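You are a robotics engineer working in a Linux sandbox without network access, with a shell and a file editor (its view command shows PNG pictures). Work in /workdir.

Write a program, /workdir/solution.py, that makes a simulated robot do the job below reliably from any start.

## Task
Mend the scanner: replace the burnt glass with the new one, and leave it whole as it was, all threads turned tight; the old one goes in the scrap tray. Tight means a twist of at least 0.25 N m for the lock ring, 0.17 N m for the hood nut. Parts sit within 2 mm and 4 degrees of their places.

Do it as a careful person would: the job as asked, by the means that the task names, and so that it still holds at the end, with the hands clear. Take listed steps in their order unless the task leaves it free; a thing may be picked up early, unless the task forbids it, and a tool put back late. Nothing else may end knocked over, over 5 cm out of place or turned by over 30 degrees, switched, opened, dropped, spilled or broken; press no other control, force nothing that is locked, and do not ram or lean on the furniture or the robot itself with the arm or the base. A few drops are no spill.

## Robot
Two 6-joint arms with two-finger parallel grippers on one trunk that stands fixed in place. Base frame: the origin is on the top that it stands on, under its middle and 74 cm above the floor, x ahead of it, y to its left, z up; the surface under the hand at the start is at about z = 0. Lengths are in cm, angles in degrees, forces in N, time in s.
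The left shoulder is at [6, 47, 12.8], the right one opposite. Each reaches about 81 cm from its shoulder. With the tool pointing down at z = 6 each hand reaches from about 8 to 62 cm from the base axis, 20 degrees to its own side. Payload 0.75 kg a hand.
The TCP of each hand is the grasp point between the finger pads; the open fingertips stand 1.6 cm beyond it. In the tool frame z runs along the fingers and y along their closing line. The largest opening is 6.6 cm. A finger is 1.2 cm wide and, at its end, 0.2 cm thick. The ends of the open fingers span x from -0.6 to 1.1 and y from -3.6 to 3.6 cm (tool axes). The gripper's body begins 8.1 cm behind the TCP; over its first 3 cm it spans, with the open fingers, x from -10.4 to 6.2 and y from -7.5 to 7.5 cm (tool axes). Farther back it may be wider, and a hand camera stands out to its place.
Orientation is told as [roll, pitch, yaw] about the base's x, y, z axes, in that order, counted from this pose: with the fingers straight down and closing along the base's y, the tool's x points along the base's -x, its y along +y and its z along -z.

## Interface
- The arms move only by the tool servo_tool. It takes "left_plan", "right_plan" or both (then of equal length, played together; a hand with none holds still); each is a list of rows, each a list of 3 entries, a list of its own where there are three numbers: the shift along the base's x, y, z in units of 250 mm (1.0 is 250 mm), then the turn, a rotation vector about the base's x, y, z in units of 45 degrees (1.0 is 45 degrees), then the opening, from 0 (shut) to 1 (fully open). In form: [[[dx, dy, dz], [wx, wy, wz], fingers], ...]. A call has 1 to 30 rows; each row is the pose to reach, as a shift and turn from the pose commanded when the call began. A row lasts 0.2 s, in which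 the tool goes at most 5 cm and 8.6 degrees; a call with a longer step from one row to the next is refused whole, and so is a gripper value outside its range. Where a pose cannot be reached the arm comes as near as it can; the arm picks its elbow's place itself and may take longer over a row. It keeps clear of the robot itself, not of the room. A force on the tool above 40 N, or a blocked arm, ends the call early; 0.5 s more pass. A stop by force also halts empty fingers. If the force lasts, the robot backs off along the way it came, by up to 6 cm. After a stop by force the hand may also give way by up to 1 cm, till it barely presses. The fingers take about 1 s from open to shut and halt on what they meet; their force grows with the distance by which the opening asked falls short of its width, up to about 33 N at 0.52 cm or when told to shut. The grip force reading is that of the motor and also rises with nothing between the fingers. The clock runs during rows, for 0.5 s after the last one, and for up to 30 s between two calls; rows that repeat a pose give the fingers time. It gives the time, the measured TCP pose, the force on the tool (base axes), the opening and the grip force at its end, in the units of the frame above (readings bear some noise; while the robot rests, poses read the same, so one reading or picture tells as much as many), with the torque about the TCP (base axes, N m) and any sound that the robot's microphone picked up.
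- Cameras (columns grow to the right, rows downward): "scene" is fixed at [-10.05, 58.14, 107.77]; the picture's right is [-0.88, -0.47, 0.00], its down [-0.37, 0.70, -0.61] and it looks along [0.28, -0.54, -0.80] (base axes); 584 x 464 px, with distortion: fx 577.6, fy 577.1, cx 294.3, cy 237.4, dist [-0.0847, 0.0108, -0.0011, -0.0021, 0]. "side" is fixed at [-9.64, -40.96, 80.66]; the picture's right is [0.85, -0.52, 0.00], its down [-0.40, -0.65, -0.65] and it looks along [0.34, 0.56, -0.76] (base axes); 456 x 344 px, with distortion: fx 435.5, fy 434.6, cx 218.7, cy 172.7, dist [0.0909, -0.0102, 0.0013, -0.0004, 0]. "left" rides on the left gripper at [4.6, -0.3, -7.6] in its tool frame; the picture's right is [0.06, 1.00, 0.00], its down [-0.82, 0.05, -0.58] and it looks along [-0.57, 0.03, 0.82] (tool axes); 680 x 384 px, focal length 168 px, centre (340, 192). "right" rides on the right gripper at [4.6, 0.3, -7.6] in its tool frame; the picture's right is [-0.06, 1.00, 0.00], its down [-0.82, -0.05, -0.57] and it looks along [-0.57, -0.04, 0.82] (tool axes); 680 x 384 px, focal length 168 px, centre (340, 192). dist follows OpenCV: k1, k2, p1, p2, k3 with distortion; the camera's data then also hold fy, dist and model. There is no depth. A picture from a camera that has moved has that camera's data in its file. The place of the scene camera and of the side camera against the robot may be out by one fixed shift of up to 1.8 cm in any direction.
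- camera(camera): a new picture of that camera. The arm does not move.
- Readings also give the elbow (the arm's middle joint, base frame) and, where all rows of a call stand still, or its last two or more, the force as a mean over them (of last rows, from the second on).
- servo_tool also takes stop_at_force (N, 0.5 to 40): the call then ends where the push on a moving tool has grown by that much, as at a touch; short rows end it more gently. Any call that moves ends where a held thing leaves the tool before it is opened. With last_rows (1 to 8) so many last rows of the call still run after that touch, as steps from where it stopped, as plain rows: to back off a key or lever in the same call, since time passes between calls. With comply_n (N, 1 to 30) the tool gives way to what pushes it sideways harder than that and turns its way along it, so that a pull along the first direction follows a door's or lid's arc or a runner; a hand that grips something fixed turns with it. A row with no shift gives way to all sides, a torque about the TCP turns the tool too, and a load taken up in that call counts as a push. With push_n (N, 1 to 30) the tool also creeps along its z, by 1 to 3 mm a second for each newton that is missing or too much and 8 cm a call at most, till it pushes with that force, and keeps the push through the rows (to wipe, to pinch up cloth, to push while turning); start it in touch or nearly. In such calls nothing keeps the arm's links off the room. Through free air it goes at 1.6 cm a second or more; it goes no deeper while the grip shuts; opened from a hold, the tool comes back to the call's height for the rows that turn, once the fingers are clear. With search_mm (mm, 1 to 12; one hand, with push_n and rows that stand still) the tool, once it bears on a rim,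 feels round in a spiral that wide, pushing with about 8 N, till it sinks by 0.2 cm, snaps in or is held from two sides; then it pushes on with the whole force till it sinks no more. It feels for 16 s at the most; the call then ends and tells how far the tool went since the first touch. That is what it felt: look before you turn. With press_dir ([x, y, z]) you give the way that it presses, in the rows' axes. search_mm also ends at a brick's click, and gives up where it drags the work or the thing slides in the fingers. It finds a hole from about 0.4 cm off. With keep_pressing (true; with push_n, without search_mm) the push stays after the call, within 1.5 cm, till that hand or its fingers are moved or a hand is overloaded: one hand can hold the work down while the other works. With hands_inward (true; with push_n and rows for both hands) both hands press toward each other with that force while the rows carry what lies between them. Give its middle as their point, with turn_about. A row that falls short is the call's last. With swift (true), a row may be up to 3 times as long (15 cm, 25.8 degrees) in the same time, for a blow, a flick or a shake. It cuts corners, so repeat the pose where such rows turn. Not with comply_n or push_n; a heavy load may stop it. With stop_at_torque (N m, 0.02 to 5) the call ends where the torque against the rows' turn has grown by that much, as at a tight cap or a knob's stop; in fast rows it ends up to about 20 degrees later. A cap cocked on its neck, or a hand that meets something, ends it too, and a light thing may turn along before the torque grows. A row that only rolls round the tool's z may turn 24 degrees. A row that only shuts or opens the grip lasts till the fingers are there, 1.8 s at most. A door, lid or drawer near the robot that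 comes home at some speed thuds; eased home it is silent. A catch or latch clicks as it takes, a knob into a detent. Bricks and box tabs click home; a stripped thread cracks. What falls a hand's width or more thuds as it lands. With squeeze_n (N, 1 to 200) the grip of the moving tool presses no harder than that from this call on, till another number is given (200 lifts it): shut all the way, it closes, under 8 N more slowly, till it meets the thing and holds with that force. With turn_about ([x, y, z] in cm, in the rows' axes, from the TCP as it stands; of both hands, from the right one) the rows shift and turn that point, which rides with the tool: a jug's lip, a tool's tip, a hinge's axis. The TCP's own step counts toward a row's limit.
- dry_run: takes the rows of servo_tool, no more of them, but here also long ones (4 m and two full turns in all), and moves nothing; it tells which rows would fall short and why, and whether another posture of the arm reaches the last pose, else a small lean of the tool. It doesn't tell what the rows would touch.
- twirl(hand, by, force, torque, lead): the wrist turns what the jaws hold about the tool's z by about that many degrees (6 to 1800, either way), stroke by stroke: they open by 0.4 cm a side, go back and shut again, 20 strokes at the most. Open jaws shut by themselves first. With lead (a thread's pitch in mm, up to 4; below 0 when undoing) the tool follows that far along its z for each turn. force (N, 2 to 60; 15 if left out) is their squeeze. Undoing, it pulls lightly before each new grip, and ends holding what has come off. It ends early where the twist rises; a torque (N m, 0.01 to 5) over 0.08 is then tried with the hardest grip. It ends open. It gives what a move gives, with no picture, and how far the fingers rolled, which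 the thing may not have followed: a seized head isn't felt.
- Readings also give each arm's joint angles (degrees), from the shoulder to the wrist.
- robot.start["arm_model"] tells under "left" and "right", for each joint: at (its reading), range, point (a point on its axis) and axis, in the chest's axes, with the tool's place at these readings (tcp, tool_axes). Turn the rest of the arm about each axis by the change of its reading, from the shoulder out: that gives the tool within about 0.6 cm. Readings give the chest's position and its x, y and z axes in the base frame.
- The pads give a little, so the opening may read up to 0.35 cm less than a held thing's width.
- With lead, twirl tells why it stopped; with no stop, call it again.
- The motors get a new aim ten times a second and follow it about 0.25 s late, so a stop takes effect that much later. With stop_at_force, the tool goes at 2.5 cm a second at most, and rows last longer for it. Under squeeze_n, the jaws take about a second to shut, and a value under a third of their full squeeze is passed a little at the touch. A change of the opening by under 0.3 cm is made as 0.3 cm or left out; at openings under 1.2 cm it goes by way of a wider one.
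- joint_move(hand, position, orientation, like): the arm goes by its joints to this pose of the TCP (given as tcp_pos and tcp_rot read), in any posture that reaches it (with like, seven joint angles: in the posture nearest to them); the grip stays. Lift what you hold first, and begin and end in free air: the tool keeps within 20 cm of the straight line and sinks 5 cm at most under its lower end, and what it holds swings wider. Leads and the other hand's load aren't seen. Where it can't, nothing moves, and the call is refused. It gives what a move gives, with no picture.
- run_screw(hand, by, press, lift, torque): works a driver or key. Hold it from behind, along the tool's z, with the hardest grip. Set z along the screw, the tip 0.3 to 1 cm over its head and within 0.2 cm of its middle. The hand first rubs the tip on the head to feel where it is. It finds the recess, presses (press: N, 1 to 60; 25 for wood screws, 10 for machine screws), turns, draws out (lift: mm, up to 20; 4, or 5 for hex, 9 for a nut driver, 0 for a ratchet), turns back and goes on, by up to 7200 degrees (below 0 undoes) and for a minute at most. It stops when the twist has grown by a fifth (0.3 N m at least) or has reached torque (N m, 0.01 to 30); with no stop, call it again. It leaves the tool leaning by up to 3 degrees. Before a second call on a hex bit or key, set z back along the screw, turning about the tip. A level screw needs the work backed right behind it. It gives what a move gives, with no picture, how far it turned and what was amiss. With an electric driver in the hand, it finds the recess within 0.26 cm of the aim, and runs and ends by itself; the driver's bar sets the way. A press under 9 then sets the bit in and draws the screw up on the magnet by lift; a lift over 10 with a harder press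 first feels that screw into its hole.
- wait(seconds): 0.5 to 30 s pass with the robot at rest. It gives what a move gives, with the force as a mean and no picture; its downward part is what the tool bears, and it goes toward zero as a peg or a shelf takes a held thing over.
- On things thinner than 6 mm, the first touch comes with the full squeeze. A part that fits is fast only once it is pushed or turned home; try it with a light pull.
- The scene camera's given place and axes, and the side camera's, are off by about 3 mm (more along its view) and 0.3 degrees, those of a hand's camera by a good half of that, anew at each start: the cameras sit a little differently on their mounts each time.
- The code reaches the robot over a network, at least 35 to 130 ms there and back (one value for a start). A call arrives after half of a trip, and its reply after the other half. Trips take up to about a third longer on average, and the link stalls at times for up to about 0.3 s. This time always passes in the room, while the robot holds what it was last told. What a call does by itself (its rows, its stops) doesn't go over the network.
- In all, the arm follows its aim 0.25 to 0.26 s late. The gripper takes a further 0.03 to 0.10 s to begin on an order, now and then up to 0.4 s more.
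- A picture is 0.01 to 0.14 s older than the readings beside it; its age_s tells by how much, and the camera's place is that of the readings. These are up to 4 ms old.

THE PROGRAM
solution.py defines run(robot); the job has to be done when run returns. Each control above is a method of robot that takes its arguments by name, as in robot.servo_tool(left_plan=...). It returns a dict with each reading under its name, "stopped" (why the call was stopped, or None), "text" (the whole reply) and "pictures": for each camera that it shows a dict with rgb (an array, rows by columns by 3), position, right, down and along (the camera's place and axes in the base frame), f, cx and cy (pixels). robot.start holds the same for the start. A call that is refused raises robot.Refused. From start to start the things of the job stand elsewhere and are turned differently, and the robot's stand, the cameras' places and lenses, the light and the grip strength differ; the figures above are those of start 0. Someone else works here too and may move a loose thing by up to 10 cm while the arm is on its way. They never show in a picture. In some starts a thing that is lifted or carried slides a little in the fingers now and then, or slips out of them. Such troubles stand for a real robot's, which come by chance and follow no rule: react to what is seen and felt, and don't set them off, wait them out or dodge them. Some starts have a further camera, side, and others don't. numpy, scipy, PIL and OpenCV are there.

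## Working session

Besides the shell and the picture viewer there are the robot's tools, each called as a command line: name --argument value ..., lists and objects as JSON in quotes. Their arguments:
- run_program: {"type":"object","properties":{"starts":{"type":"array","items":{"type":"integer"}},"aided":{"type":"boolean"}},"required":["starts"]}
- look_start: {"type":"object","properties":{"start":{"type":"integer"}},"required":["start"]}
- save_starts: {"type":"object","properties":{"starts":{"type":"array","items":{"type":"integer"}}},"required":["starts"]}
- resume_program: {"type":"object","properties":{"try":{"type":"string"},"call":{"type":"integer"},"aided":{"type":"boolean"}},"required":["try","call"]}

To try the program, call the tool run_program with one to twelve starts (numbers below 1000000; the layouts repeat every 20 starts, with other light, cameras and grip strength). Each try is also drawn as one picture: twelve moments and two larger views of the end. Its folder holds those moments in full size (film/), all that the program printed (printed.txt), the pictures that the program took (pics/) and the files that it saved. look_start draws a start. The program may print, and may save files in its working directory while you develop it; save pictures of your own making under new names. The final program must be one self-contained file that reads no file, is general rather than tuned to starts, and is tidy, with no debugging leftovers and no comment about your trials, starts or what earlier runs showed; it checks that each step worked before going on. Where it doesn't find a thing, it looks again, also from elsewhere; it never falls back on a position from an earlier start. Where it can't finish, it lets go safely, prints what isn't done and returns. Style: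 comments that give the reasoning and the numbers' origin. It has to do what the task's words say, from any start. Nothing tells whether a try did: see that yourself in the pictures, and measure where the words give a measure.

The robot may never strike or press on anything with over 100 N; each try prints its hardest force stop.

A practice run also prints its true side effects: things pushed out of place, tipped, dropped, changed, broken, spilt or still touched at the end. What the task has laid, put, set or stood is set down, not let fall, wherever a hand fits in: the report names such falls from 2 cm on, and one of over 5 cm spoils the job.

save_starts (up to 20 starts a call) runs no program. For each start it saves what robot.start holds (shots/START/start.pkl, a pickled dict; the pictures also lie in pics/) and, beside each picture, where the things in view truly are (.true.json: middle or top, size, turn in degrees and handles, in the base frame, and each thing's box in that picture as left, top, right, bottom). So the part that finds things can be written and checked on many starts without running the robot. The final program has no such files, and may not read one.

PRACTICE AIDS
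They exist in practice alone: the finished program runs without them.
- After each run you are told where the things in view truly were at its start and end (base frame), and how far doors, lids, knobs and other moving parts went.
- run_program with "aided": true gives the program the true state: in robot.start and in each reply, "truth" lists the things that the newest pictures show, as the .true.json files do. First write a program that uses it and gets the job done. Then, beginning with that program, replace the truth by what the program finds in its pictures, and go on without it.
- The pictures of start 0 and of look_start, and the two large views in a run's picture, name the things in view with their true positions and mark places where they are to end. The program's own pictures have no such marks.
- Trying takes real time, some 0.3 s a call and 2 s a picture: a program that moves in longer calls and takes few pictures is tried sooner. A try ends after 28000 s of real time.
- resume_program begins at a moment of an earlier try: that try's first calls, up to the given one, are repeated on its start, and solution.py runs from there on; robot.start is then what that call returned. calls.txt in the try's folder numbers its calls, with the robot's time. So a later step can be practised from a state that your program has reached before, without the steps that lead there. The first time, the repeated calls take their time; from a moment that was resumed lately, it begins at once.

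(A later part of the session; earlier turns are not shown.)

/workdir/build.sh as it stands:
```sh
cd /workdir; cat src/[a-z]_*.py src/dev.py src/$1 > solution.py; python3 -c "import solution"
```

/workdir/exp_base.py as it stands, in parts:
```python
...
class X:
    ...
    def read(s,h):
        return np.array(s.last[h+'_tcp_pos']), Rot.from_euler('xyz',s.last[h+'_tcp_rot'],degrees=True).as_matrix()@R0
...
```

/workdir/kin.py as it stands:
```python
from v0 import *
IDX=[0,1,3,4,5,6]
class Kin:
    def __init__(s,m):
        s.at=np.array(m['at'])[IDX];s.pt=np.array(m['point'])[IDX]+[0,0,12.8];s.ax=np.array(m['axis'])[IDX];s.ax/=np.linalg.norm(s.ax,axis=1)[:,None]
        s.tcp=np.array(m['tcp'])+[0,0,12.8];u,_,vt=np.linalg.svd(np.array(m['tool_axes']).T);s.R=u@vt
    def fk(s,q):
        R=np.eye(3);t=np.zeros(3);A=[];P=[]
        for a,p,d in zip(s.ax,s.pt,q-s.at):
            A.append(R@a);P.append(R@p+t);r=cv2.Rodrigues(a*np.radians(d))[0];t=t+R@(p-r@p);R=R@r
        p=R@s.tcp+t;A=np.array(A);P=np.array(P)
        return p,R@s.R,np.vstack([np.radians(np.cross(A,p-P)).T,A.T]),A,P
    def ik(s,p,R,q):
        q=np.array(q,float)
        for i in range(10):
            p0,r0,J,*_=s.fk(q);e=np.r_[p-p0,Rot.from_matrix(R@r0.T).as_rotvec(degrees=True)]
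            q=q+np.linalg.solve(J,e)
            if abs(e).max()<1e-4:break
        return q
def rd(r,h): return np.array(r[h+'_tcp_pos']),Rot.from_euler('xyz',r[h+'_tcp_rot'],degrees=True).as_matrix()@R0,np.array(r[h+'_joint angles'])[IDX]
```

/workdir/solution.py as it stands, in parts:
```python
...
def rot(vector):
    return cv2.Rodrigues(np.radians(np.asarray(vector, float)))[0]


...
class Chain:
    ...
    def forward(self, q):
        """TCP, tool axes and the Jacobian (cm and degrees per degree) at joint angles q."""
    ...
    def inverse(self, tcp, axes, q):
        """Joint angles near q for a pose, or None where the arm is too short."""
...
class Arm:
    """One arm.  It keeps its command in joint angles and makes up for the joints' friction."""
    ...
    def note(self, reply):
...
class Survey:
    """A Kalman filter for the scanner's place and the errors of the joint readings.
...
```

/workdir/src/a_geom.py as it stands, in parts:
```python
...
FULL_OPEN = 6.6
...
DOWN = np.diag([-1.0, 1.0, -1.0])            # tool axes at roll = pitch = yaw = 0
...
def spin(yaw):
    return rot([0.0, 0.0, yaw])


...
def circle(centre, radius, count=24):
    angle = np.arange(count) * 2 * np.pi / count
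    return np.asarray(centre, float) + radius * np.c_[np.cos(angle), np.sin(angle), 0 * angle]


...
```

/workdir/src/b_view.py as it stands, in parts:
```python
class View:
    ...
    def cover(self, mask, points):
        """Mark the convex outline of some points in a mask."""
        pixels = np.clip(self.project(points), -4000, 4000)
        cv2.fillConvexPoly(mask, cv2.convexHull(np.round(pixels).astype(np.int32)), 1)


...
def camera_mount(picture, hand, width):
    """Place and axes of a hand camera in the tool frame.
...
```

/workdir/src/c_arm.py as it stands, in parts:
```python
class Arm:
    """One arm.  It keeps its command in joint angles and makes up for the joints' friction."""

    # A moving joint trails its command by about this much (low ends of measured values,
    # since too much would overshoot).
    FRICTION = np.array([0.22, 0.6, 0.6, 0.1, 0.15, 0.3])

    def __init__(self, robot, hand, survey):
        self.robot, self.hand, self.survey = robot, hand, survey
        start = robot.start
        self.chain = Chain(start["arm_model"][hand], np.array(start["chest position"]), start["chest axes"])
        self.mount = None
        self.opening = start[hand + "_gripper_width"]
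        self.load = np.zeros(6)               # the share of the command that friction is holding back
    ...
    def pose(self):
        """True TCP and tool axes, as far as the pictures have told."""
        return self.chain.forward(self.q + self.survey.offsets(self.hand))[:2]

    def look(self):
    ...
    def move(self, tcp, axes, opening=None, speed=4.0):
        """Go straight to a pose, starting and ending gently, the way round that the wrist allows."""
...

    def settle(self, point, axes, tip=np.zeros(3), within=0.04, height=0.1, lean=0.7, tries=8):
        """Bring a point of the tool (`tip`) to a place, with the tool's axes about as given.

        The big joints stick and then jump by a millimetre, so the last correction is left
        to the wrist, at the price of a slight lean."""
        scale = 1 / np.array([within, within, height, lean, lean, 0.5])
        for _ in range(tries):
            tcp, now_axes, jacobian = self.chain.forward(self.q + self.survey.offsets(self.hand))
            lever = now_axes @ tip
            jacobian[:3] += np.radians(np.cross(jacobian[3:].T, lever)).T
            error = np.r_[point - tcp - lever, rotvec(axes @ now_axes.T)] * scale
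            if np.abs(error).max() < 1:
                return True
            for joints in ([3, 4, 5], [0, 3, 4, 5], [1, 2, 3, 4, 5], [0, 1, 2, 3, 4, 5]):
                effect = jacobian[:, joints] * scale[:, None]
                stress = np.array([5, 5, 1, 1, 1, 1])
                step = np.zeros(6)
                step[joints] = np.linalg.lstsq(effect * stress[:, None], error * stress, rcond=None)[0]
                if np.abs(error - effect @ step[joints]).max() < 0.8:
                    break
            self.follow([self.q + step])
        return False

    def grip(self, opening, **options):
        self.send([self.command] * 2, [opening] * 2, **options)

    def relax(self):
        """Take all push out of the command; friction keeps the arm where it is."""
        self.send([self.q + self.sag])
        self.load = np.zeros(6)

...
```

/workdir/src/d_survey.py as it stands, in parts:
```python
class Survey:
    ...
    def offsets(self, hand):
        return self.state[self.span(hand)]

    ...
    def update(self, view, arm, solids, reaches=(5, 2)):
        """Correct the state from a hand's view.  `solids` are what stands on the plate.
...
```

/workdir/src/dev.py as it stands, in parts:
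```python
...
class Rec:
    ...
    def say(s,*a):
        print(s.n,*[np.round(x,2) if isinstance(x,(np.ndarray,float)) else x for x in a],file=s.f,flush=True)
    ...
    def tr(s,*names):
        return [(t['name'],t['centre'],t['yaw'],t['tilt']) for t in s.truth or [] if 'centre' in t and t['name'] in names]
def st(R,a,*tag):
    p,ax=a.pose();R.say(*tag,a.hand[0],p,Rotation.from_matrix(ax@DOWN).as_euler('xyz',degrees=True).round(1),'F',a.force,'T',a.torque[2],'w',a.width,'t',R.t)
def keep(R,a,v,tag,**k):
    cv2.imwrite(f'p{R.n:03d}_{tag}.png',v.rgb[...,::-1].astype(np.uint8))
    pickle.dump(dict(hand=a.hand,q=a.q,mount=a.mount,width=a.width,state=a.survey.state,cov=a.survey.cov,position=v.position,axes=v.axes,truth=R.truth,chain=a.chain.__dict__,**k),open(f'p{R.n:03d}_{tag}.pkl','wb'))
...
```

View /workdir/runs/008_start0/film.png

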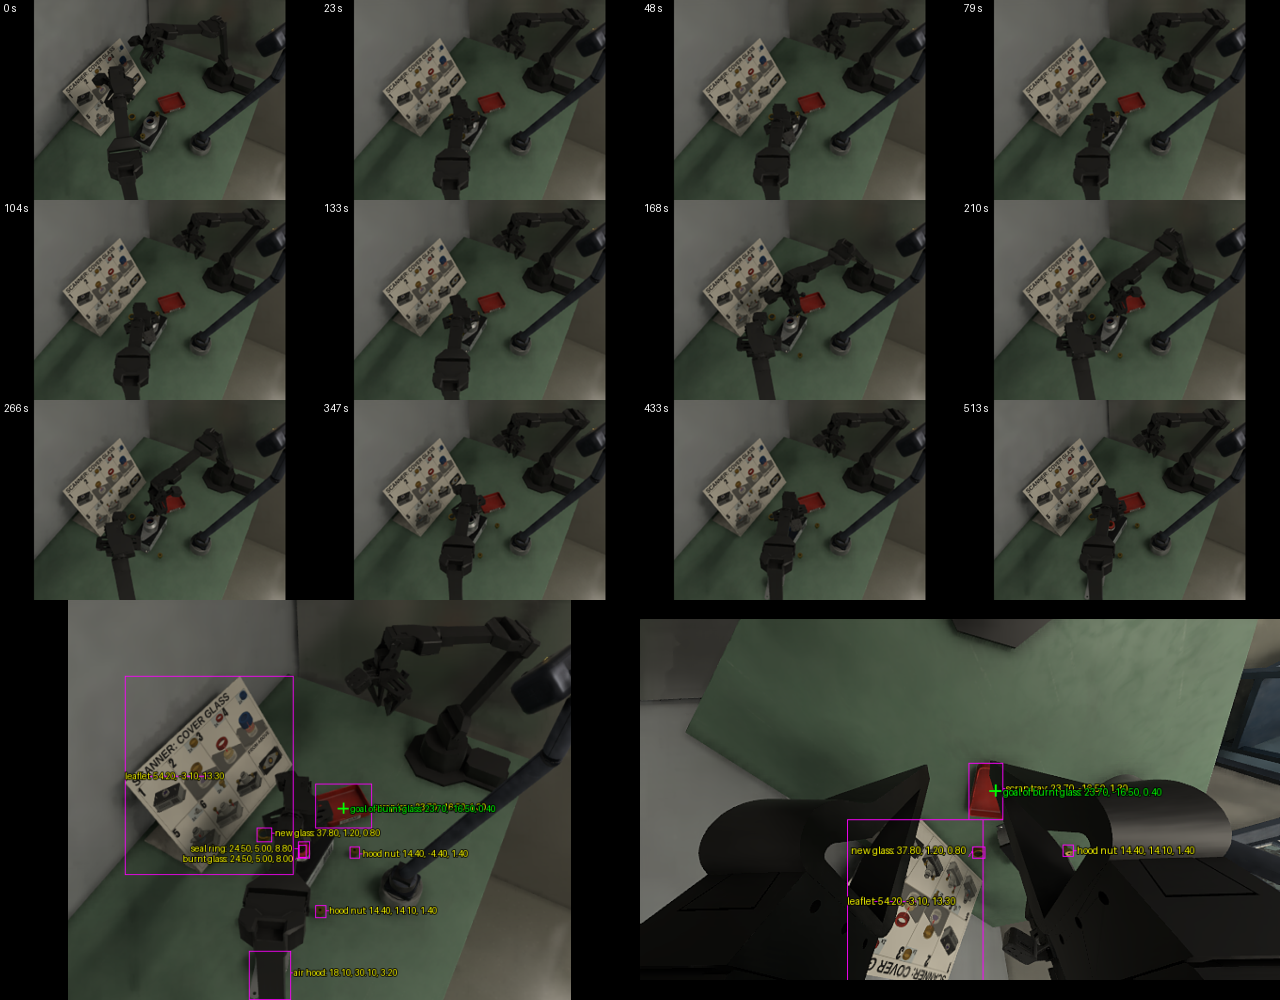

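```bash
cd /workdir && cat mont.py; R=runs/008_start0; ls $R/*seal*png; python3 mont.py tmp/m.png 2 3 1.6 $R/p356_seal.png:240,40,453,200 $R/p358_seal.png:240,40,453,200 $R/p360_seal.png:240,40,453,200 $R/p362_seal.png:240,40,453,200 $R/p263_ring.png:240,40,453,200 $R/p267_ring.png:240,40,453,200
```

```text
import sys,numpy as np,cv2
# usage: mont.py out cols scale gain files...
out,cols,sc,gain=sys.argv[1],int(sys.argv[2]),float(sys.argv[3]),float(sys.argv[4])
ims=[]
for f in sys.argv[5:]:
    crop=None
    if ':' in f: f,c=f.split(':'); crop=list(map(int,c.split(',')))
    im=cv2.imread(f)
    if crop: im=im[crop[1]:crop[3],crop[0]:crop[2]]
    im=(255*np.clip(im/255.*gain,0,1)**0.8).astype(np.uint8)
    im=cv2.resize(im,None,fx=sc,fy=sc,interpolation=cv2.INTER_CUBIC)
    cv2.putText(im,f.split('/')[-1],(3,im.shape[0]-5),0,0.5,(0,255,255),1)
    ims.append(im)
h=max(i.shape[0] for i in ims); w=max(i.shape[1] for i in ims)
rows=-(-len(ims)//cols)
W=np.zeros((h*rows,w*cols,3),np.uint8)
for k,i in enumerate(ims): W[(k//cols)*h:(k//cols)*h+i.shape[0],(k%cols)*w:(k%cols)*w+i.shape[1]]=i
cv2.imwrite(out,W)
runs/008_start0/p356_seal.png
runs/008_start0/p358_seal.png
runs/008_start0/p360_seal.png
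runs/008_start0/p362_seal.png
```

View /workdir/tmp/m.png

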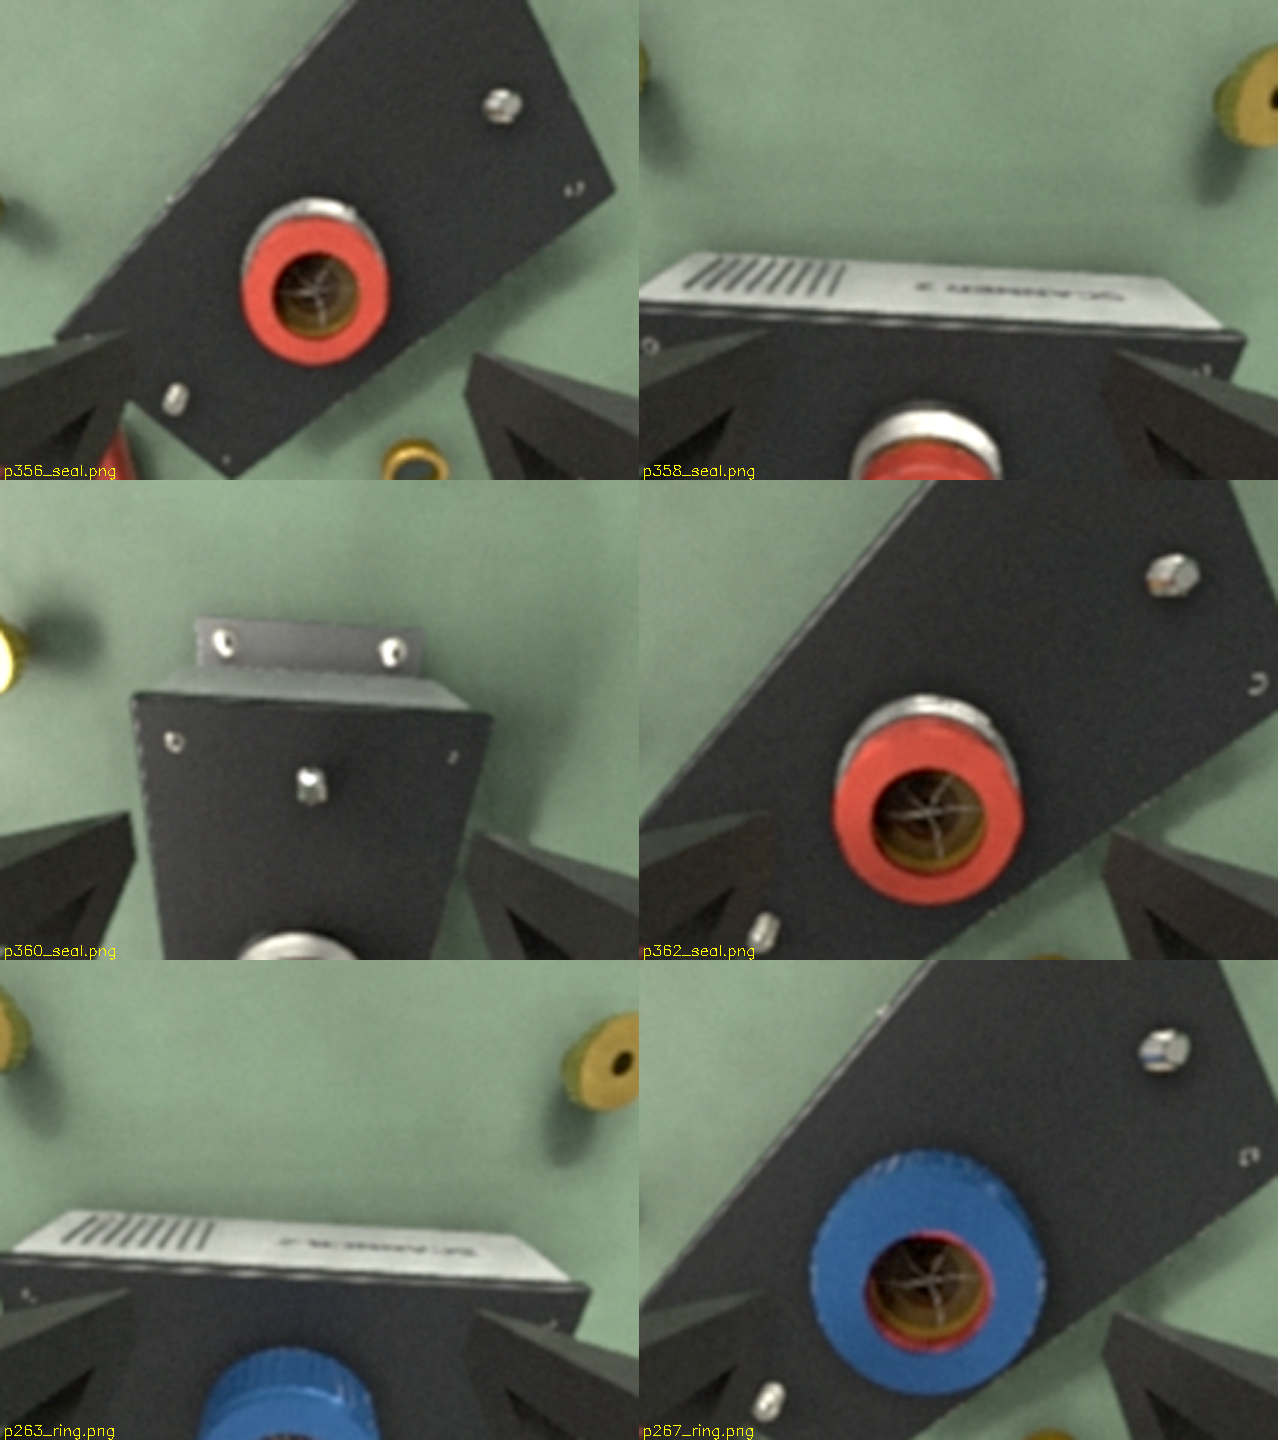

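```bash
cd /workdir && cat > tmp/d2.py <<'E'
import sys;sys.path.insert(0,'/workdir')
import pickle,numpy as np
from solution import *
np.set_printoptions(suppress=True,linewidth=200,precision=2)
s=pickle.load(open('shots/0/start.pkl','rb'))
log=pickle.load(open(sys.argv[1]+'/log.pkl','rb'))
a,b=int(sys.argv[2]),int(sys.argv[3])
S=Survey()
class Fake: start=s
arms={h:Arm(Fake,h,S) for h in('left','right')}
for i,(name,k,r) in enumerate(log,1):
    if name!='servo_tool':continue
    h='left' if 'left_plan' in k else 'right';A=arms[h]
    row=k[h+'_plan'][-1];tcp,ax,_=A.chain.forward(A.command)
    c0=A.command.copy();q0=A.q.copy()
    c=c0
    for row in k[h+'_plan']: c=A.chain.inverse(tcp+np.array(row[0])*25,rot(np.array(row[1])*45)@ax,c)
    A.command=c;A.note(r)
    if a<=i<=b: print(i,len(k[h+'_plan']),'dcmd',c-c0,'dq',A.q-q0,'gap',c-A.q,'p',A.read_tcp)
E
python3 tmp/d2.py runs/008_start0 9 36; python3 tmp/d2.py runs/008_start0 117 135
```

```text
9 8 dcmd [ 0.54  2.97  2.14 -0.63 -3.93 30.26] dq [ 0.06  1.73  2.19 -0.47 -3.93 29.03] gap [ 0.36  0.27  0.75 -0.24 -1.57  1.1 ] p [24.78 12.7  12.86]
10 2 dcmd [ 0.   -0.    0.    0.32 -0.08  0.56] dq [ 0.1   0.01  0.05 -0.06 -0.03  1.21] gap [ 0.26  0.26  0.7   0.13 -1.61  0.44] p [24.73 12.69 12.83]
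11 2 dcmd [-0.    0.   -0.   -0.23 -0.12 -1.09] dq [ 0.04  0.02  0.19 -0.   -0.52 -0.66] gap [ 0.22  0.24  0.51 -0.09 -1.21  0.01] p [24.75 12.6  12.72]
12 2 dcmd [ 0.    0.01 -1.5  -0.11  0.86  0.83] dq [-0.07  0.09 -0.86  0.08  1.06 -0.1 ] gap [ 0.3   0.16 -0.12 -0.28 -1.41  0.94] p [24.8  12.56 13.09]
13 2 dcmd [ 0.   -1.28  1.77 -0.03 -0.8   0.21] dq [ 0.07 -0.17  0.75 -0.09 -0.56  0.39] gap [ 0.23 -0.95  0.89 -0.22 -1.65  0.75] p [24.7  12.71 12.83]
14 2 dcmd [ 0.    0.   -0.   -0.08 -0.21 -0.67] dq [-0.03 -0.13  0.27 -0.34 -0.57 -0.04] gap [ 0.27 -0.82  0.61  0.03 -1.29  0.12] p [24.85 12.72 12.78]
15 2 dcmd [-0.   -0.   -0.    0.53 -0.04 -0.09] dq [-0.   -0.01 -0.03  0.48  0.22 -0.13] gap [ 0.27 -0.81  0.64  0.08 -1.55  0.16] p [24.68 12.7  12.8 ]
16 2 dcmd [ 0.    0.   -0.   -0.35 -0.22  0.64] dq [ 0.03 -0.06  0.01  0.02 -0.27  0.02] gap [ 0.24 -0.75  0.62 -0.29 -1.49  0.77] p [24.7  12.61 12.83]
17 2 dcmd [-0.   -0.   -0.   -0.22  0.34  0.06] dq [-0.05 -0.03  0.08 -0.4   0.05 -0.04] gap [ 0.29 -0.73  0.55 -0.11 -1.21  0.87] p [24.82 12.74 12.81]
19 5 dcmd [-0.64  3.25  2.51  0.68 -4.45 -1.13] dq [-0.19  1.97  2.64  0.45 -4.52 -0.32] gap [-0.16  0.55  0.42  0.12 -1.14  0.06] p [24.88 12.59 10.14]
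20 2 dcmd [-0.   -0.   -0.    0.01  0.49 -0.2 ] dq [ 0.04  0.13  0.03  0.28  0.91 -0.46] gap [-0.2   0.43  0.39 -0.15 -1.55  0.31] p [24.61 12.83 10.05]
21 2 dcmd [ 0.   -1.24 -1.36 -0.56 -0.83  0.93] dq [-0.04  0.08 -1.05 -0.41 -0.58  0.51] gap [-0.16 -0.9   0.08 -0.3  -1.81  0.73] p [25.12 12.24 10.49]
22 2 dcmd [ 0.   -0.13  2.1   0.34  0.35 -0.85] dq [ 0.02 -0.3   1.64 -0.04 -0.29  0.02] gap [-0.18 -0.73  0.54  0.07 -1.17 -0.14] p [24.75 12.91  9.91]
23 2 dcmd [-0.    1.38 -1.94  0.13  0.34 -0.24] dq [-0.02  0.22 -1.2   0.01  0.67 -0.22] gap [-0.17  0.44 -0.2   0.19 -1.5  -0.15] p [24.95 12.56 10.34]
24 2 dcmd [ 0.   -1.24  1.65  0.15 -0.63 -0.05] dq [-0.   -0.01  0.72  0.37 -0.49 -0.53] gap [-0.16 -0.79  0.73 -0.03 -1.63  0.33] p [24.74 12.69 10.  ]
25 2 dcmd [ 0.   -0.03 -1.47 -0.42  0.46  1.08] dq [-0.04 -0.04 -0.89 -0.3   0.59  0.47] gap [-0.13 -0.78  0.16 -0.15 -1.77  0.94] p [24.98 12.51 10.46]
26 2 dcmd [-0.    0.01  1.83  0.36 -0.73 -0.65] dq [ 0.05 -0.44  1.72  0.27 -1.13  0.05] gap [-0.17 -0.32  0.27 -0.06 -1.37  0.24] p [24.63 12.9   9.93]
27 2 dcmd [-0.    1.64 -2.29 -0.41  1.   -0.02] dq [-0.04  0.79 -1.54 -0.26  1.03 -0.15] gap [-0.14  0.54 -0.48 -0.2  -1.39  0.37] p [24.94 12.57 10.14]
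29 2 dcmd [ 0.    0.   -0.    0.43  0.36  0.73] dq [-0.05  0.03 -0.18  0.45  0.55  0.2 ] gap [-0.09  0.5  -0.3  -0.22 -1.59  0.9 ] p [24.79 12.6  10.21]
30 2 dcmd [-0.   -1.54  1.88 -0.32 -1.22 -0.76] dq [ 0.06 -0.33  0.74 -0.38 -0.94 -0.32] gap [-0.14 -0.71  0.83 -0.16 -1.87  0.46] p [24.84 12.69 10.07]
31 2 dcmd [ 0.    0.   -0.    0.34 -0.08  0.86] dq [-0.02 -0.03  0.11  0.02 -0.08  0.48] gap [-0.13 -0.67  0.72  0.16 -1.88  0.85] p [24.83 12.72 10.04]
32 2 dcmd [-0.   -0.    0.    0.16 -0.17 -0.84] dq [-0.04 -0.16  0.22  0.46 -0.38 -0.19] gap [-0.09 -0.51  0.5  -0.15 -1.67  0.2 ] p [24.73 12.64 10.04]
33 2 dcmd [ 0.    0.   -0.   -0.43 -0.11 -0.12] dq [ 0.   -0.14  0.25 -0.42 -0.42 -0.15] gap [-0.09 -0.38  0.25 -0.15 -1.36  0.23] p [24.86 12.69 10.01]
34 2 dcmd [-0.    1.52 -1.84  0.39  1.2   0.64] dq [ 0.01  0.58 -1.02  0.4   1.06  0.08] gap [-0.11  0.56 -0.57 -0.15 -1.23  0.79] p [24.81 12.49 10.11]
35 2 dcmd [-0.   -0.    0.   -0.43  0.38 -0.01] dq [-0.04  0.07 -0.16 -0.38  0.29  0.08] gap [-0.06  0.49 -0.41 -0.2  -1.13  0.69] p [24.94 12.58 10.14]
36 2 dcmd [-0.   -0.    0.    0.45  0.33 -0.76] dq [ 0.05  0.03 -0.03  0.32  0.44 -0.45] gap [-0.11  0.46 -0.37 -0.07 -1.24  0.38] p [24.75 12.63 10.14]
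117 8 dcmd [ 0.64  2.92  1.3  -0.44 -3.44 30.69] dq [ 0.31  1.07  2.2  -0.38 -3.81 29.8 ] gap [ 0.17  0.19  0.3   0.05 -1.31  1.03] p [24.35 -2.27 12.52]
118 2 dcmd [ 0.    0.64 -2.09 -0.13  0.67  0.44] dq [ 0.01  0.48 -1.38 -0.03  0.6   0.81] gap [ 0.15  0.35 -0.41 -0.05 -1.24  0.66] p [24.49 -1.92 12.83]
119 2 dcmd [-0.    0.16  1.69 -0.13 -0.53 -0.95] dq [ 0.01  0.45  0.42 -0.04 -0.21 -0.58] gap [ 0.14  0.06  0.86 -0.15 -1.56  0.28] p [24.45 -2.02 12.23]
120 2 dcmd [ 0.   -1.48  0.06 -0.13 -0.02  0.84] dq [ 0.05 -0.02  0.41 -0.41 -0.31  0.52] gap [ 0.09 -1.4   0.52  0.13 -1.27  0.61] p [24.52 -2.12 12.04]
121 2 dcmd [-0.   -0.27 -1.54  0.36  0.59 -0.81] dq [ 0.03 -0.24 -0.87  0.36  0.41 -0.14] gap [ 0.06 -1.43 -0.15  0.14 -1.09 -0.07] p [24.47 -1.85 12.69]
122 2 dcmd [-0.   -0.03  1.73 -0.46 -0.42 -0.04] dq [-0.02 -0.4   1.42 -0.03 -0.58 -0.3 ] gap [ 0.08 -1.07  0.16 -0.3  -0.92  0.2 ] p [24.34 -2.23 12.29]
123 2 dcmd [ 0.    1.57 -2.09 -0.2   0.77  0.85] dq [-0.    0.59 -1.94 -0.16  0.99  0.3 ] gap [ 0.08 -0.08  0.01 -0.34 -1.15  0.74] p [24.57 -1.81 12.8 ]
124 2 dcmd [-0.   -1.42  2.26 -0.04 -0.83 -0.66] dq [-0.01 -0.18  1.69 -0.36 -0.82 -0.13] gap [ 0.09 -1.33  0.58 -0.02 -1.16  0.21] p [24.53 -2.26 12.08]
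125 2 dcmd [ 0.   -0.04 -1.84  0.54  0.59  0.66] dq [ 0.01 -0.12 -1.1   0.45  0.49  0.13] gap [ 0.08 -1.25 -0.15  0.07 -1.06  0.74] p [24.49 -1.92 12.75]
127 6 dcmd [-0.7   2.18  5.3   0.36 -5.16 -1.21] dq [-0.46  0.69  4.67  0.32 -4.86 -0.75] gap [-0.16  0.25  0.48  0.11 -1.35  0.28] p [24.59 -2.4   9.76]
128 2 dcmd [ 0.64 -0.    0.    0.04 -0.71  0.74] dq [ 0.19  0.    0.21  0.12 -0.7   0.06] gap [ 0.29  0.24  0.27  0.03 -1.37  0.95] p [24.46 -2.19  9.65]
129 2 dcmd [ 0.    0.29 -1.97 -0.25  1.    0.06] dq [ 0.02  0.21 -1.17 -0.16  0.59  0.05] gap [ 0.27  0.32 -0.54 -0.06 -0.96  0.96] p [24.62 -1.9  10.07]
130 2 dcmd [-0.    0.08  1.59  0.26  0.11  0.04] dq [ 0.01  0.    0.92  0.17 -0.01  0.37] gap [ 0.27  0.4   0.14  0.03 -0.84  0.63] p [24.4  -2.27  9.6 ]
131 2 dcmd [-0.    0.08 -1.73 -0.33  0.12 -0.92] dq [ 0.01  0.26 -1.2  -0.14  0.34 -0.56] gap [ 0.26  0.22 -0.39 -0.15 -1.06  0.27] p [24.6  -1.89  9.99]
132 2 dcmd [-0.   -1.38  1.87 -0.   -0.52  0.85] dq [-0.   -0.01  0.84  0.01 -0.29  0.3 ] gap [ 0.26 -1.16  0.64 -0.16 -1.29  0.83] p [24.49 -2.16  9.57]
133 2 dcmd [-0.   -0.17 -1.37 -0.    0.37 -0.65] dq [-0.02 -0.09 -0.53 -0.01  0.08 -0.02] gap [ 0.28 -1.23 -0.2  -0.15 -1.01  0.19] p [24.59 -1.96  9.92]
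134 2 dcmd [-0.   -0.08  1.56  0.25 -0.02 -0.06] dq [ 0.07 -0.21  1.28 -0.1  -0.26  0.1 ] gap [ 0.21 -1.1   0.08  0.19 -0.76  0.04] p [24.38 -2.41  9.45]
135 2 dcmd [ 0.    1.33 -2.11 -0.23  0.26 -0.05] dq [-0.01  0.1  -1.65  0.03  0.34 -0.13] gap [ 0.22  0.14 -0.38 -0.06 -0.85  0.11] p [24.62 -1.81 10.21]
```

```bash
cd /workdir && grep -n "open(\|arm_model\|/workdir" t*.py exp_base.py kin.py | head -20; ls runs; head -5 runs/008_start0/calls.txt; tail -3 runs/008_start0/calls.txt | cut -c1-200; R=runs/008_start0; python3 mont.py tmp/m.png 3 2 1.6 $R/p028_nut.png:240,80,453,300 $R/p081_held.png:240,80,453,300 $R/p091_held.png:240,80,453,300 $R/p103_park.png:240,80,453,300 $R/p244_hoodheld.png:240,80,453,300 $R/p248_hoodup.png:240,80,453,300 $R/p277_ring.png:240,80,453,300 $R/p337_held.png:240,80,453,300 $R/p348_park.png:240,80,453,300
```

```text
t1.py:6:    L=pickle.load(open(f'runs/003_start{s}/log.pkl','rb'))
t1.py:19:pickle.dump(out,open('tmp/trk.pkl','wb'))
t2.py:15:    am,c,rec=pickle.load(open(f'runs/007_start{s}/rec.pkl','rb'))
t3.py:5:    am,c,rec=pickle.load(open(f'runs/007_start{s}/rec.pkl','rb'))
t4.py:17:    am,c,rec=pickle.load(open(f'runs/007_start{s}/rec.pkl','rb'))
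t4.py:63:pickle.dump(views,open('tmp/views.pkl','wb'))
t5.py:4:views=pickle.load(open('tmp/views.pkl','rb'))
exp_base.py:4:        s.robot=robot;s.last=robot.start;s.log=[];s.f=open('log.txt','w');s.n=0
exp_base.py:51:        pickle.dump(s.log,open('log.pkl','wb'))
002_start0
003_start0
003_start4
004_start0
005_start0
006_start0
007_start15
007_start4
007_start8
008_start0
1 3.4 s servo_tool
2 6.9 s servo_tool
3 9.5 s servo_tool
4 9.5 s camera
5 13.1 s servo_tool
360 510.5 s camera
361 513.2 s servo_tool
362 513.3 s camera
```

View /workdir/tmp/m.png

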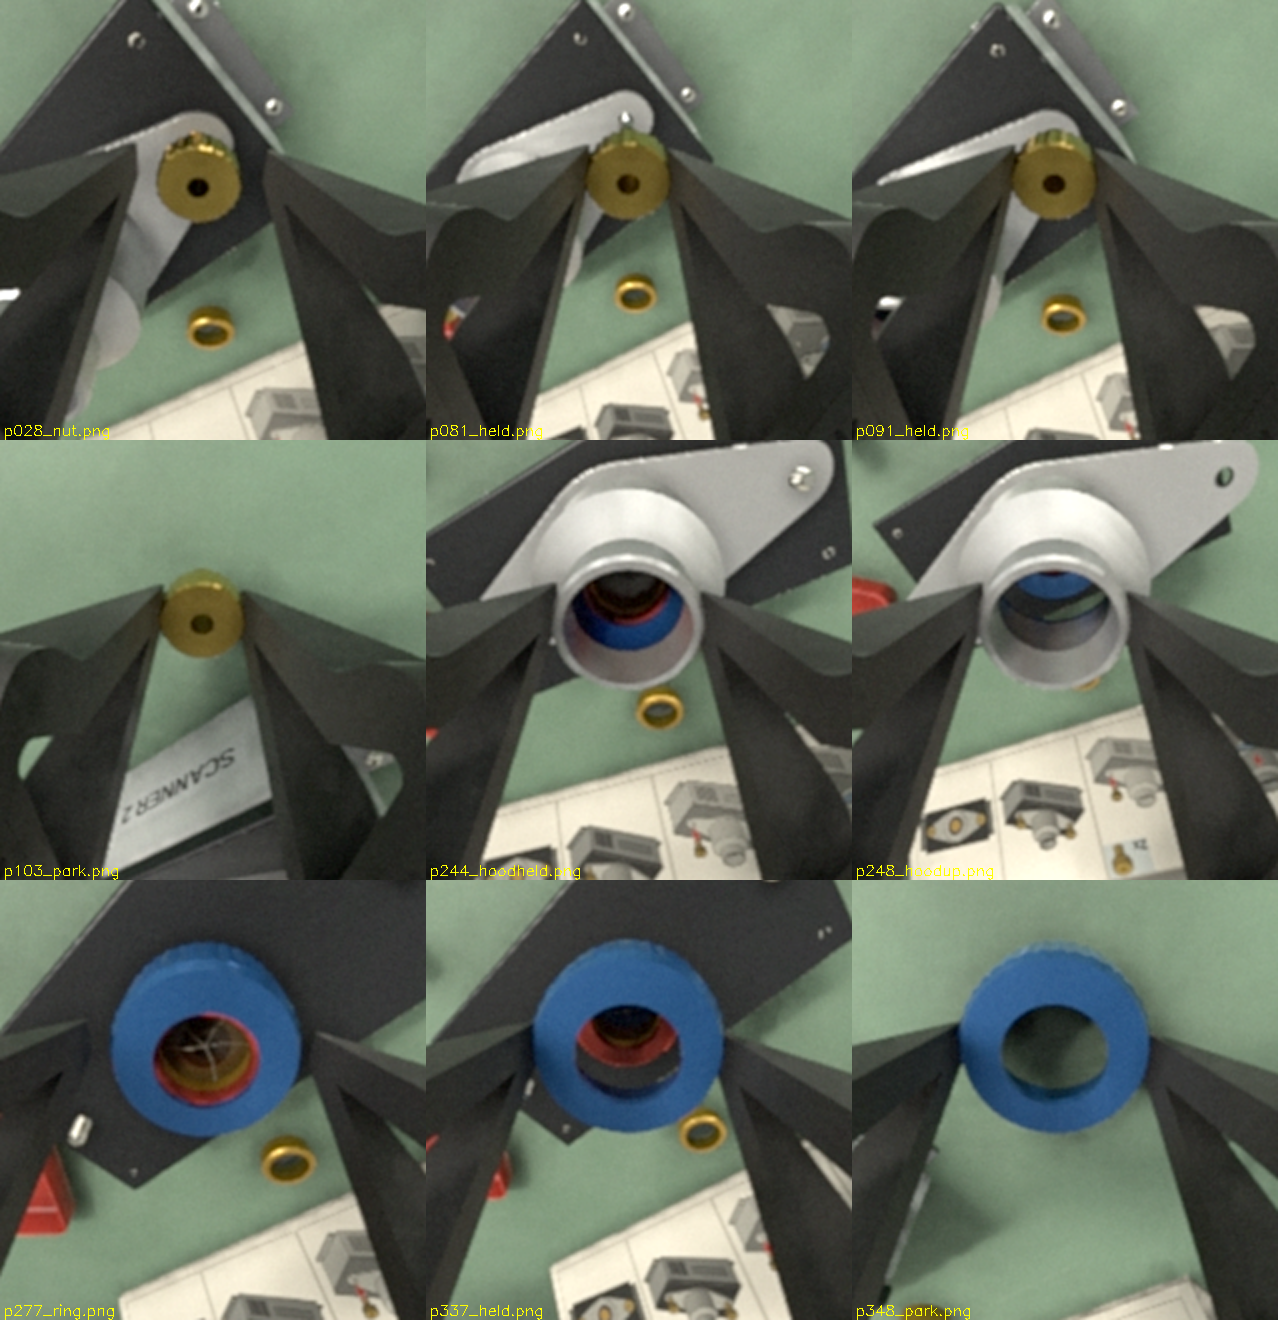

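```bash
cd /workdir && awk '$1>=286 && $1<=326' runs/008_start0/log.txt | grep -v pic | cut -c1-130;  awk '$1>=55 && $1<=69' runs/008_start0/log.txt | cut -c1-130; python3 - <<'E'
import pickle
d=pickle.load(open('/workdir/runs/008_start0/p337_held.pkl','rb'))
for t in d['truth']: print(t)
E
```

```text
288 turn 320 l [24.49  5.18  9.82] [-0.3 -0.4 94.9] F [0.1 1.5 2.5] T -0.05 w 5.31 t 399.0
289   pull l [24.5   5.18  9.82] [-0.3 -0.4 95.2] F [  1.8  -1.7 -10.6] T -0.1 w 5.31 t 399.9
291   back l [24.54  5.15  9.78] [-4.000e-01  1.000e-01  1.362e+02] F [ 0.6 -2.2 -0.2] T 0.04 w 6.59 t 404.5
293 turn 640 l [24.5   5.15  9.88] [-0.2 -0.3 94.5] F [ 0.  -1.3 -0.1] T -0.06 w 5.31 t 408.5
294   pull l [24.51  5.15  9.88] [-0.2 -0.3 94.9] F [ 1.3 -4.9 -9.4] T -0.11 w 5.31 t 409.5
296   back l [24.61  5.12  9.95] [ -0.5   0.2 136.7] F [ 0.9 -1.6  0.4] T 0.03 w 6.59 t 414.0
298 turn 960 l [24.49  5.05 10.01] [-0.5 -0.1 94.6] F [ 1.2 -2.1 -0.6] T -0.12 w 5.26 t 417.8
299   pull l [24.49  5.05 10.01] [-0.5 -0.1 95.1] F [  2.9  -4.6 -12.8] T -0.1 w 5.26 t 418.7
301   back l [24.49  5.15 10.01] [-6.000e-01 -1.000e-01  1.365e+02] F [ 0.2  0.3 -0.6] T 0.0 w 6.56 t 423.6
303 turn 1280 l [24.46  5.18 10.11] [-0.4 -0.6 94.7] F [ 0.3 -2.1 -1.1] T -0.01 w 5.25 t 427.4
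304   pull l [24.41  5.29 10.3 ] [-0.2 -1.  95.1] F [-0.6  1.1 -0.6] T -0.06 w 5.25 t 428.4
306   back l [24.47  5.16 10.14] [-6.000e-01 -1.000e-01  1.361e+02] F [-0.1  0.2 -0.1] T 0.06 w 6.59 t 433.0
308 turn 1600 l [24.52  5.16 10.31] [-0.4 -0.5 94.8] F [ 0.4 -0.1  0.1] T 0.0 w 5.28 t 436.8
309   pull l [24.47  5.3  10.46] [-0.4 -1.  95.3] F [ 0.6 -0.8 -1.5] T -0.04 w 5.28 t 437.7
311   back l [24.46  5.18 10.34] [ -0.6  -0.2 136.4] F [-1.7  1.  -1.1] T 0.02 w 6.58 t 442.2
313 turn 1920 l [24.52  5.07 10.41] [-0.6 -0.3 95.1] F [ 0.1 -0.3  0. ] T -0.01 w 5.31 t 446.0
314   pull l [24.45  5.23 10.58] [-0.5 -0.8 95.4] F [ 0.2 -0.7 -2.7] T -0.03 w 5.31 t 447.0
316   back l [24.35  5.19 10.44] [ -0.6  -0.3 136.2] F [-1.1  1.9 -0.7] T 0.04 w 6.59 t 451.5
318 turn 2240 l [24.47  5.15 10.5 ] [-0.4 -0.4 94.6] F [ 0.2 -0.7  0. ] T -0.04 w 5.31 t 455.3
319   pull l [24.45  5.26 10.69] [-0.2 -0.7 95.1] F [ 0.3 -1.7 -2.8] T -0.07 w 5.31 t 456.2
321   back l [24.46  5.27 10.52] [ -0.5  -0.2 136.5] F [ 0.9 -0.1 -1.4] T 0.06 w 6.59 t 460.7
323 turn 2560 l [24.53  5.15 10.73] [-0.5 -0.3 94.9] F [ 0.1 -0.3 -1.7] T -0.02 w 5.3 t 464.5
324   pull l [24.51  5.2  11.09] [-0.4 -0.6 95.5] F [ 0.3 -0.6 -3. ] T -0.03 w 5.31 t 465.5
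55 turn 1600 l [24.49 12.08 10.33] [  0.5  -1.  100.2] F [0.8 0.1 2.5] T -0.06 w 2.24 t 88.8
56   pull l [24.49 12.08 10.33] [  0.5  -1.1 100.2] F [  2.4  -3.6 -14.6] T -0.02 w 2.24 t 89.8
58   back l [24.51 12.04 10.35] [ -0.4  -0.9 141.4] F [ 0.5 -0.4 -0.6] T 0.02 w 3.65 t 94.3
59 turn 1920 l [24.54 12.03 10.41] [ 0.3 -0.8 99.6] F [ 1.2  1.2 -1.7] T -0.05 w 2.22 t 98.2
60   pull l [24.54 12.03 10.41] [  0.3  -1.  100. ] F [  2.7  -3.9 -15.7] T -0.05 w 2.21 t 99.2
62   back l [24.42 11.97 10.42] [ -0.4  -1.1 141.5] F [ 0.8 -0.3 -1.7] T 0.02 w 3.62 t 103.6
63 turn 2240 l [24.47 12.   10.49] [ 0.3 -0.9 99.7] F [ 1.1 -1.   1.1] T -0.03 w 2.26 t 107.4
64   pull l [24.49 12.03 10.61] [  0.3  -1.1 100. ] F [ 2.4 -2.6 -3.6] T -0.06 w 2.26 t 108.3
66   back l [24.45 12.04 10.5 ] [ -0.5  -0.9 141.4] F [ 0.6 -1.7  0. ] T 0.04 w 3.55 t 112.8
67 turn 2560 l [24.51 12.05 10.52] [ 0.3 -0.9 99.8] F [ 0.  -0.1  0.4] T 0.0 w 2.26 t 116.6
68   pull l [24.42 12.24 10.82] [  0.5  -1.6 100.3] F [ 0.7 -0.7 -2.2] T -0.06 w 2.26 t 117.5
{'name': 'new glass', 'centre': [37.8, 1.2, 0.8], 'size': [3.6, 3.6, 1.5], 'yaw': -105.0, 'tilt': 0, 'foot_top_z': [0.0, 1.5]}
{'name': 'seal ring', 'centre': [24.5, 5.0, 8.8], 'size': [4.2, 4.2, 1.0], 'yaw': -90.0, 'tilt': 0, 'foot_top_z': [8.3, 9.3]}
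{'name': 'air hood', 'centre': [18.1, 30.1, 3.2], 'size': [16.4, 6.5, 6.4], 'yaw': -90.0, 'tilt': 0, 'foot_top_z': [0.0, 6.4]}
{'name': 'lock ring', 'centre': [24.3, 5.3, 12.0], 'size': [5.4, 5.4, 2.5], 'yaw': 163.0, 'tilt': 4, 'foot_top_z': [10.5, 13.4]}
{'name': 'hood nut', 'centre': [14.4, 14.1, 1.4], 'size': [2.4, 2.4, 2.8], 'yaw': 159.0, 'tilt': 0, 'foot_top_z': [0.0, 2.8]}
{'name': 'hood nut', 'centre': [14.4, -4.4, 1.4], 'size': [2.4, 2.4, 2.8], 'yaw': 155.0, 'tilt': 0, 'foot_top_z': [0.0, 2.8]}
{'name': 'burnt glass', 'centre': [24.5, 5.0, 8.0], 'size': [3.6, 3.6, 1.5], 'yaw': -90.0, 'tilt': 0, 'foot_top_z': [7.3, 8.8]}
{'name': 'scrap tray', 'top': [23.7, -16.5, 0.4], 'size': [12.4, 9.4], 'yaw': -131.0}
{'name': 'scrap tray', 'centre': [23.7, -16.5, 1.3], 'size': [13.0, 10.0, 2.6], 'yaw': -131.0, 'tilt': 0, 'foot_top_z': [0.0, 2.6]}
{'name': 'leaflet', 'centre': [54.2, -3.1, 13.3], 'size': [42.0, 19.3, 26.5], 'yaw': -93.0, 'tilt': 0, 'foot_top_z': [0.0, 26.5]}
```

```bash
cd /workdir && cat >> src/dev.py <<'E'
def resume(R,run,call,start,ck):
    """rebuild the arms from an earlier try's log"""
    s=pickle.load(open(f'/workdir/shots/{start}/start.pkl','rb'));live=R.start;R.start=s
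    S=Survey();arms={h:Arm(R,h,S) for h in('left','right')}
    logs=[]
    for r_,n_ in(run if isinstance(run,list) else [(run,call)]): logs+=pickle.load(open(f'/workdir/runs/{r_}/log.pkl','rb'))[:n_]
    for name,k,r in logs:
        if name!='servo_tool':continue
        for h,A in arms.items():
            if h+'_plan' in k:
                tcp,ax,_=A.chain.forward(A.command);c=A.command
                for row in k[h+'_plan']: c=A.chain.inverse(tcp+np.array(row[0])*25,rot(np.array(row[1])*45)@ax,c)
                A.command=c;A.opening=row[2]*FULL_OPEN;A.note(r)
    for h,A in arms.items():
        A.mount=camera_mount(s['pictures'][h],h,s[h+'_gripper_width']);A.note(live)
    d=pickle.load(open(f'/workdir/runs/{ck}.pkl','rb'));S.state,S.cov=d['state'],d['cov']
    return S,arms['left'],arms['right']
def cyl(c,*rs):
    return np.vstack([circle([c[0],c[1],z],r) for r,z in rs])
E
python3 - <<'E'
import re
p='/workdir/src/c_arm.py';s=open(p).read()
s=s.replace("FRICTION = np.array([0.22, 0.6, 0.6, 0.1, 0.15, 0.3])","FRICTION = np.array([0.18, 0.55, 0.3, 0.08, 0.1, 0.3])")
s=s.replace("within=0.04, height=0.1, lean=0.7, tries=8","within=0.06, height=0.25, lean=1.0, tries=6")
s=s.replace("lean, lean, 0.5])","lean, lean, 0.8])")
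open(p,'w').write(s)
E
cat > src/e3.py <<'E'
def exp(R):
    S,L,Rt=resume(R,'008_start0',361,0,'008_start0/p362_seal');c=np.array([24.5,5,0])
    sol={'ring':[cyl([0,0],(2.3,6.2),(2.3,9.3))]}
    Y=lambda y:spin(y)@DOWN
    def fix(a,tag,reaches=(5,2),names=(),held=None):
        v=a.look()
        if held:
            p,ax=a.pose();v.cover(v.hidden,cyl([0,0],(held[0],held[1]),(held[0],held[2]))@ax.T+p)
        n=S.update(v,a,sum(sol.values(),[]),reaches);keep(R,a,v,tag);R.say('fix',tag,n,S.offsets(a.hand),R.tr(*names))
    def pic(a,tag,*names):
        v=a.look();keep(R,a,v,tag);R.say('pic',tag,R.tr(*names))
    def go(a,p,yaw,op=None,fine=False,**k):
        a.move(np.array(p,float),Y(yaw),op,**k)
        if fine:
            n=R.n;ok=a.settle(np.array(p,float),Y(yaw));st(R,a,'settled',ok,R.n-n)
    def park(a,p,yaw,z,op,name):
        go(a,[p[0],p[1],a.pose()[0][2]],yaw);go(a,[p[0],p[1],z+1],yaw,fine=True);pic(a,'park',name)
        go(a,[p[0],p[1],z-.3],yaw,speed=.4);st(R,a,'down');a.grip(op);pic(a,'let',name)
        go(a,[p[0],p[1],z+4],yaw,speed=1.5);pic(a,'left',name);go(a,[p[0],p[1],17],yaw)
    a=L
    go(a,c+[0,0,10.0],-45,5.6,True,speed=1);fix(a,'seal');a.settle(c+[0,0,10.0],Y(-45));st(R,a,'at')
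    a.relax();a.grip(0,squeeze_n=10);st(R,a,'grip');pic(a,'sealgrip','seal ring')
    p,ax=a.pose();a.move(p+[0,0,1],ax,speed=.4);st(R,a,'up');pic(a,'sealup','seal ring','burnt glass')
    go(a,c+[0,0,14],-45,None,True);fix(a,'held',names=['seal ring','burnt glass'],held=(2.3,.5,1.9))
    park(a,c+[11,13,0],-45,10-8.3,5.6,'seal ring')
    for p,yaw in(([0,0,15],-45),([-3,0,11.5],0),([0,6,11.5],-90),([0,0,12],-45)):
        go(a,c+p,yaw,6.6);fix(a,'glass')
    go(a,c+[0,0,9.6],-45,5.2,True,speed=1);fix(a,'glass');a.settle(c+[0,0,9.6],Y(-45));st(R,a,'at')
    a.relax();a.grip(0,squeeze_n=15);st(R,a,'grip');pic(a,'glassgrip','burnt glass')
    p,ax=a.pose();a.move(p+[0,0,1.5],ax,speed=.4);st(R,a,'up');pic(a,'glassup','burnt glass')
    go(a,c+[0,0,14],-45,None,True);fix(a,'held',names=['burnt glass'],held=(2,.5,2.5))
    park(a,c+[-9,1,0],-45,9.6-7.3,5.2,'burnt glass')
    for p,yaw in(([0,0,15],-45),([-3,0,11],0),([0,6,11],-90),([0,0,11],-45)):
        go(a,c+p,yaw,6.6);fix(a,'empty')
    go(a,c+[0,0,15],-45)
E
sh build.sh e3.py
```

```text
(no output)
```

resume_program --try "runs/008_start0" --call 361 --aided true

```text
start 0: the program ran to its end; ended at 589 s after 66 calls; force stops 0; side effects: none; picture: runs/009_start0/film.png
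truly, at the start (base frame, cm): new glass middle [37.8, 1.2, 0.8], turned -105.0 degrees; seal ring middle [24.5, 5.0, 8.8], turned -90.0 degrees; air hood middle [24.5, 5.0, 9.4], turned -90.0 degrees; lock ring middle [24.5, 5.0, 8.3], turned -90.0 degrees; hood nut middle [24.5, 12.0, 8.0], turned -90.0 degrees; hood nut middle [24.5, -2.0, 8.0], turned -90.0 degrees; burnt glass middle [24.5, 5.0, 8.0], turned -90.0 degrees; scrap tray top [23.7, -16.5, 0.4], turned -131.0 degrees; scrap tray middle [23.7, -16.5, 1.3], turned -131.0 degrees; leaflet middle [54.2, -3.1, 13.3], turned -93.0 degrees
truly, at the end (base frame, cm): new glass middle [37.8, 1.2, 0.8], turned -105.0 degrees; seal ring middle [35.5, 18.1, 0.5], turned -90.0 degrees; air hood middle [18.1, 30.1, 3.2], turned -90.0 degrees; lock ring middle [27.2, 23.2, 1.3], turned 163.0 degrees; hood nut middle [14.4, 14.1, 1.4], turned 159.0 degrees; hood nut middle [14.4, -4.4, 1.4], turned 155.0 degrees; burnt glass middle [15.3, 5.4, 0.8], turned -92.0 degrees; scrap tray top [23.7, -16.5, 0.4], turned -131.0 degrees; scrap tray middle [23.7, -16.5, 1.3], turned -131.0 degrees; leaflet middle [54.2, -3.1, 13.3], turned -93.0 degrees
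```

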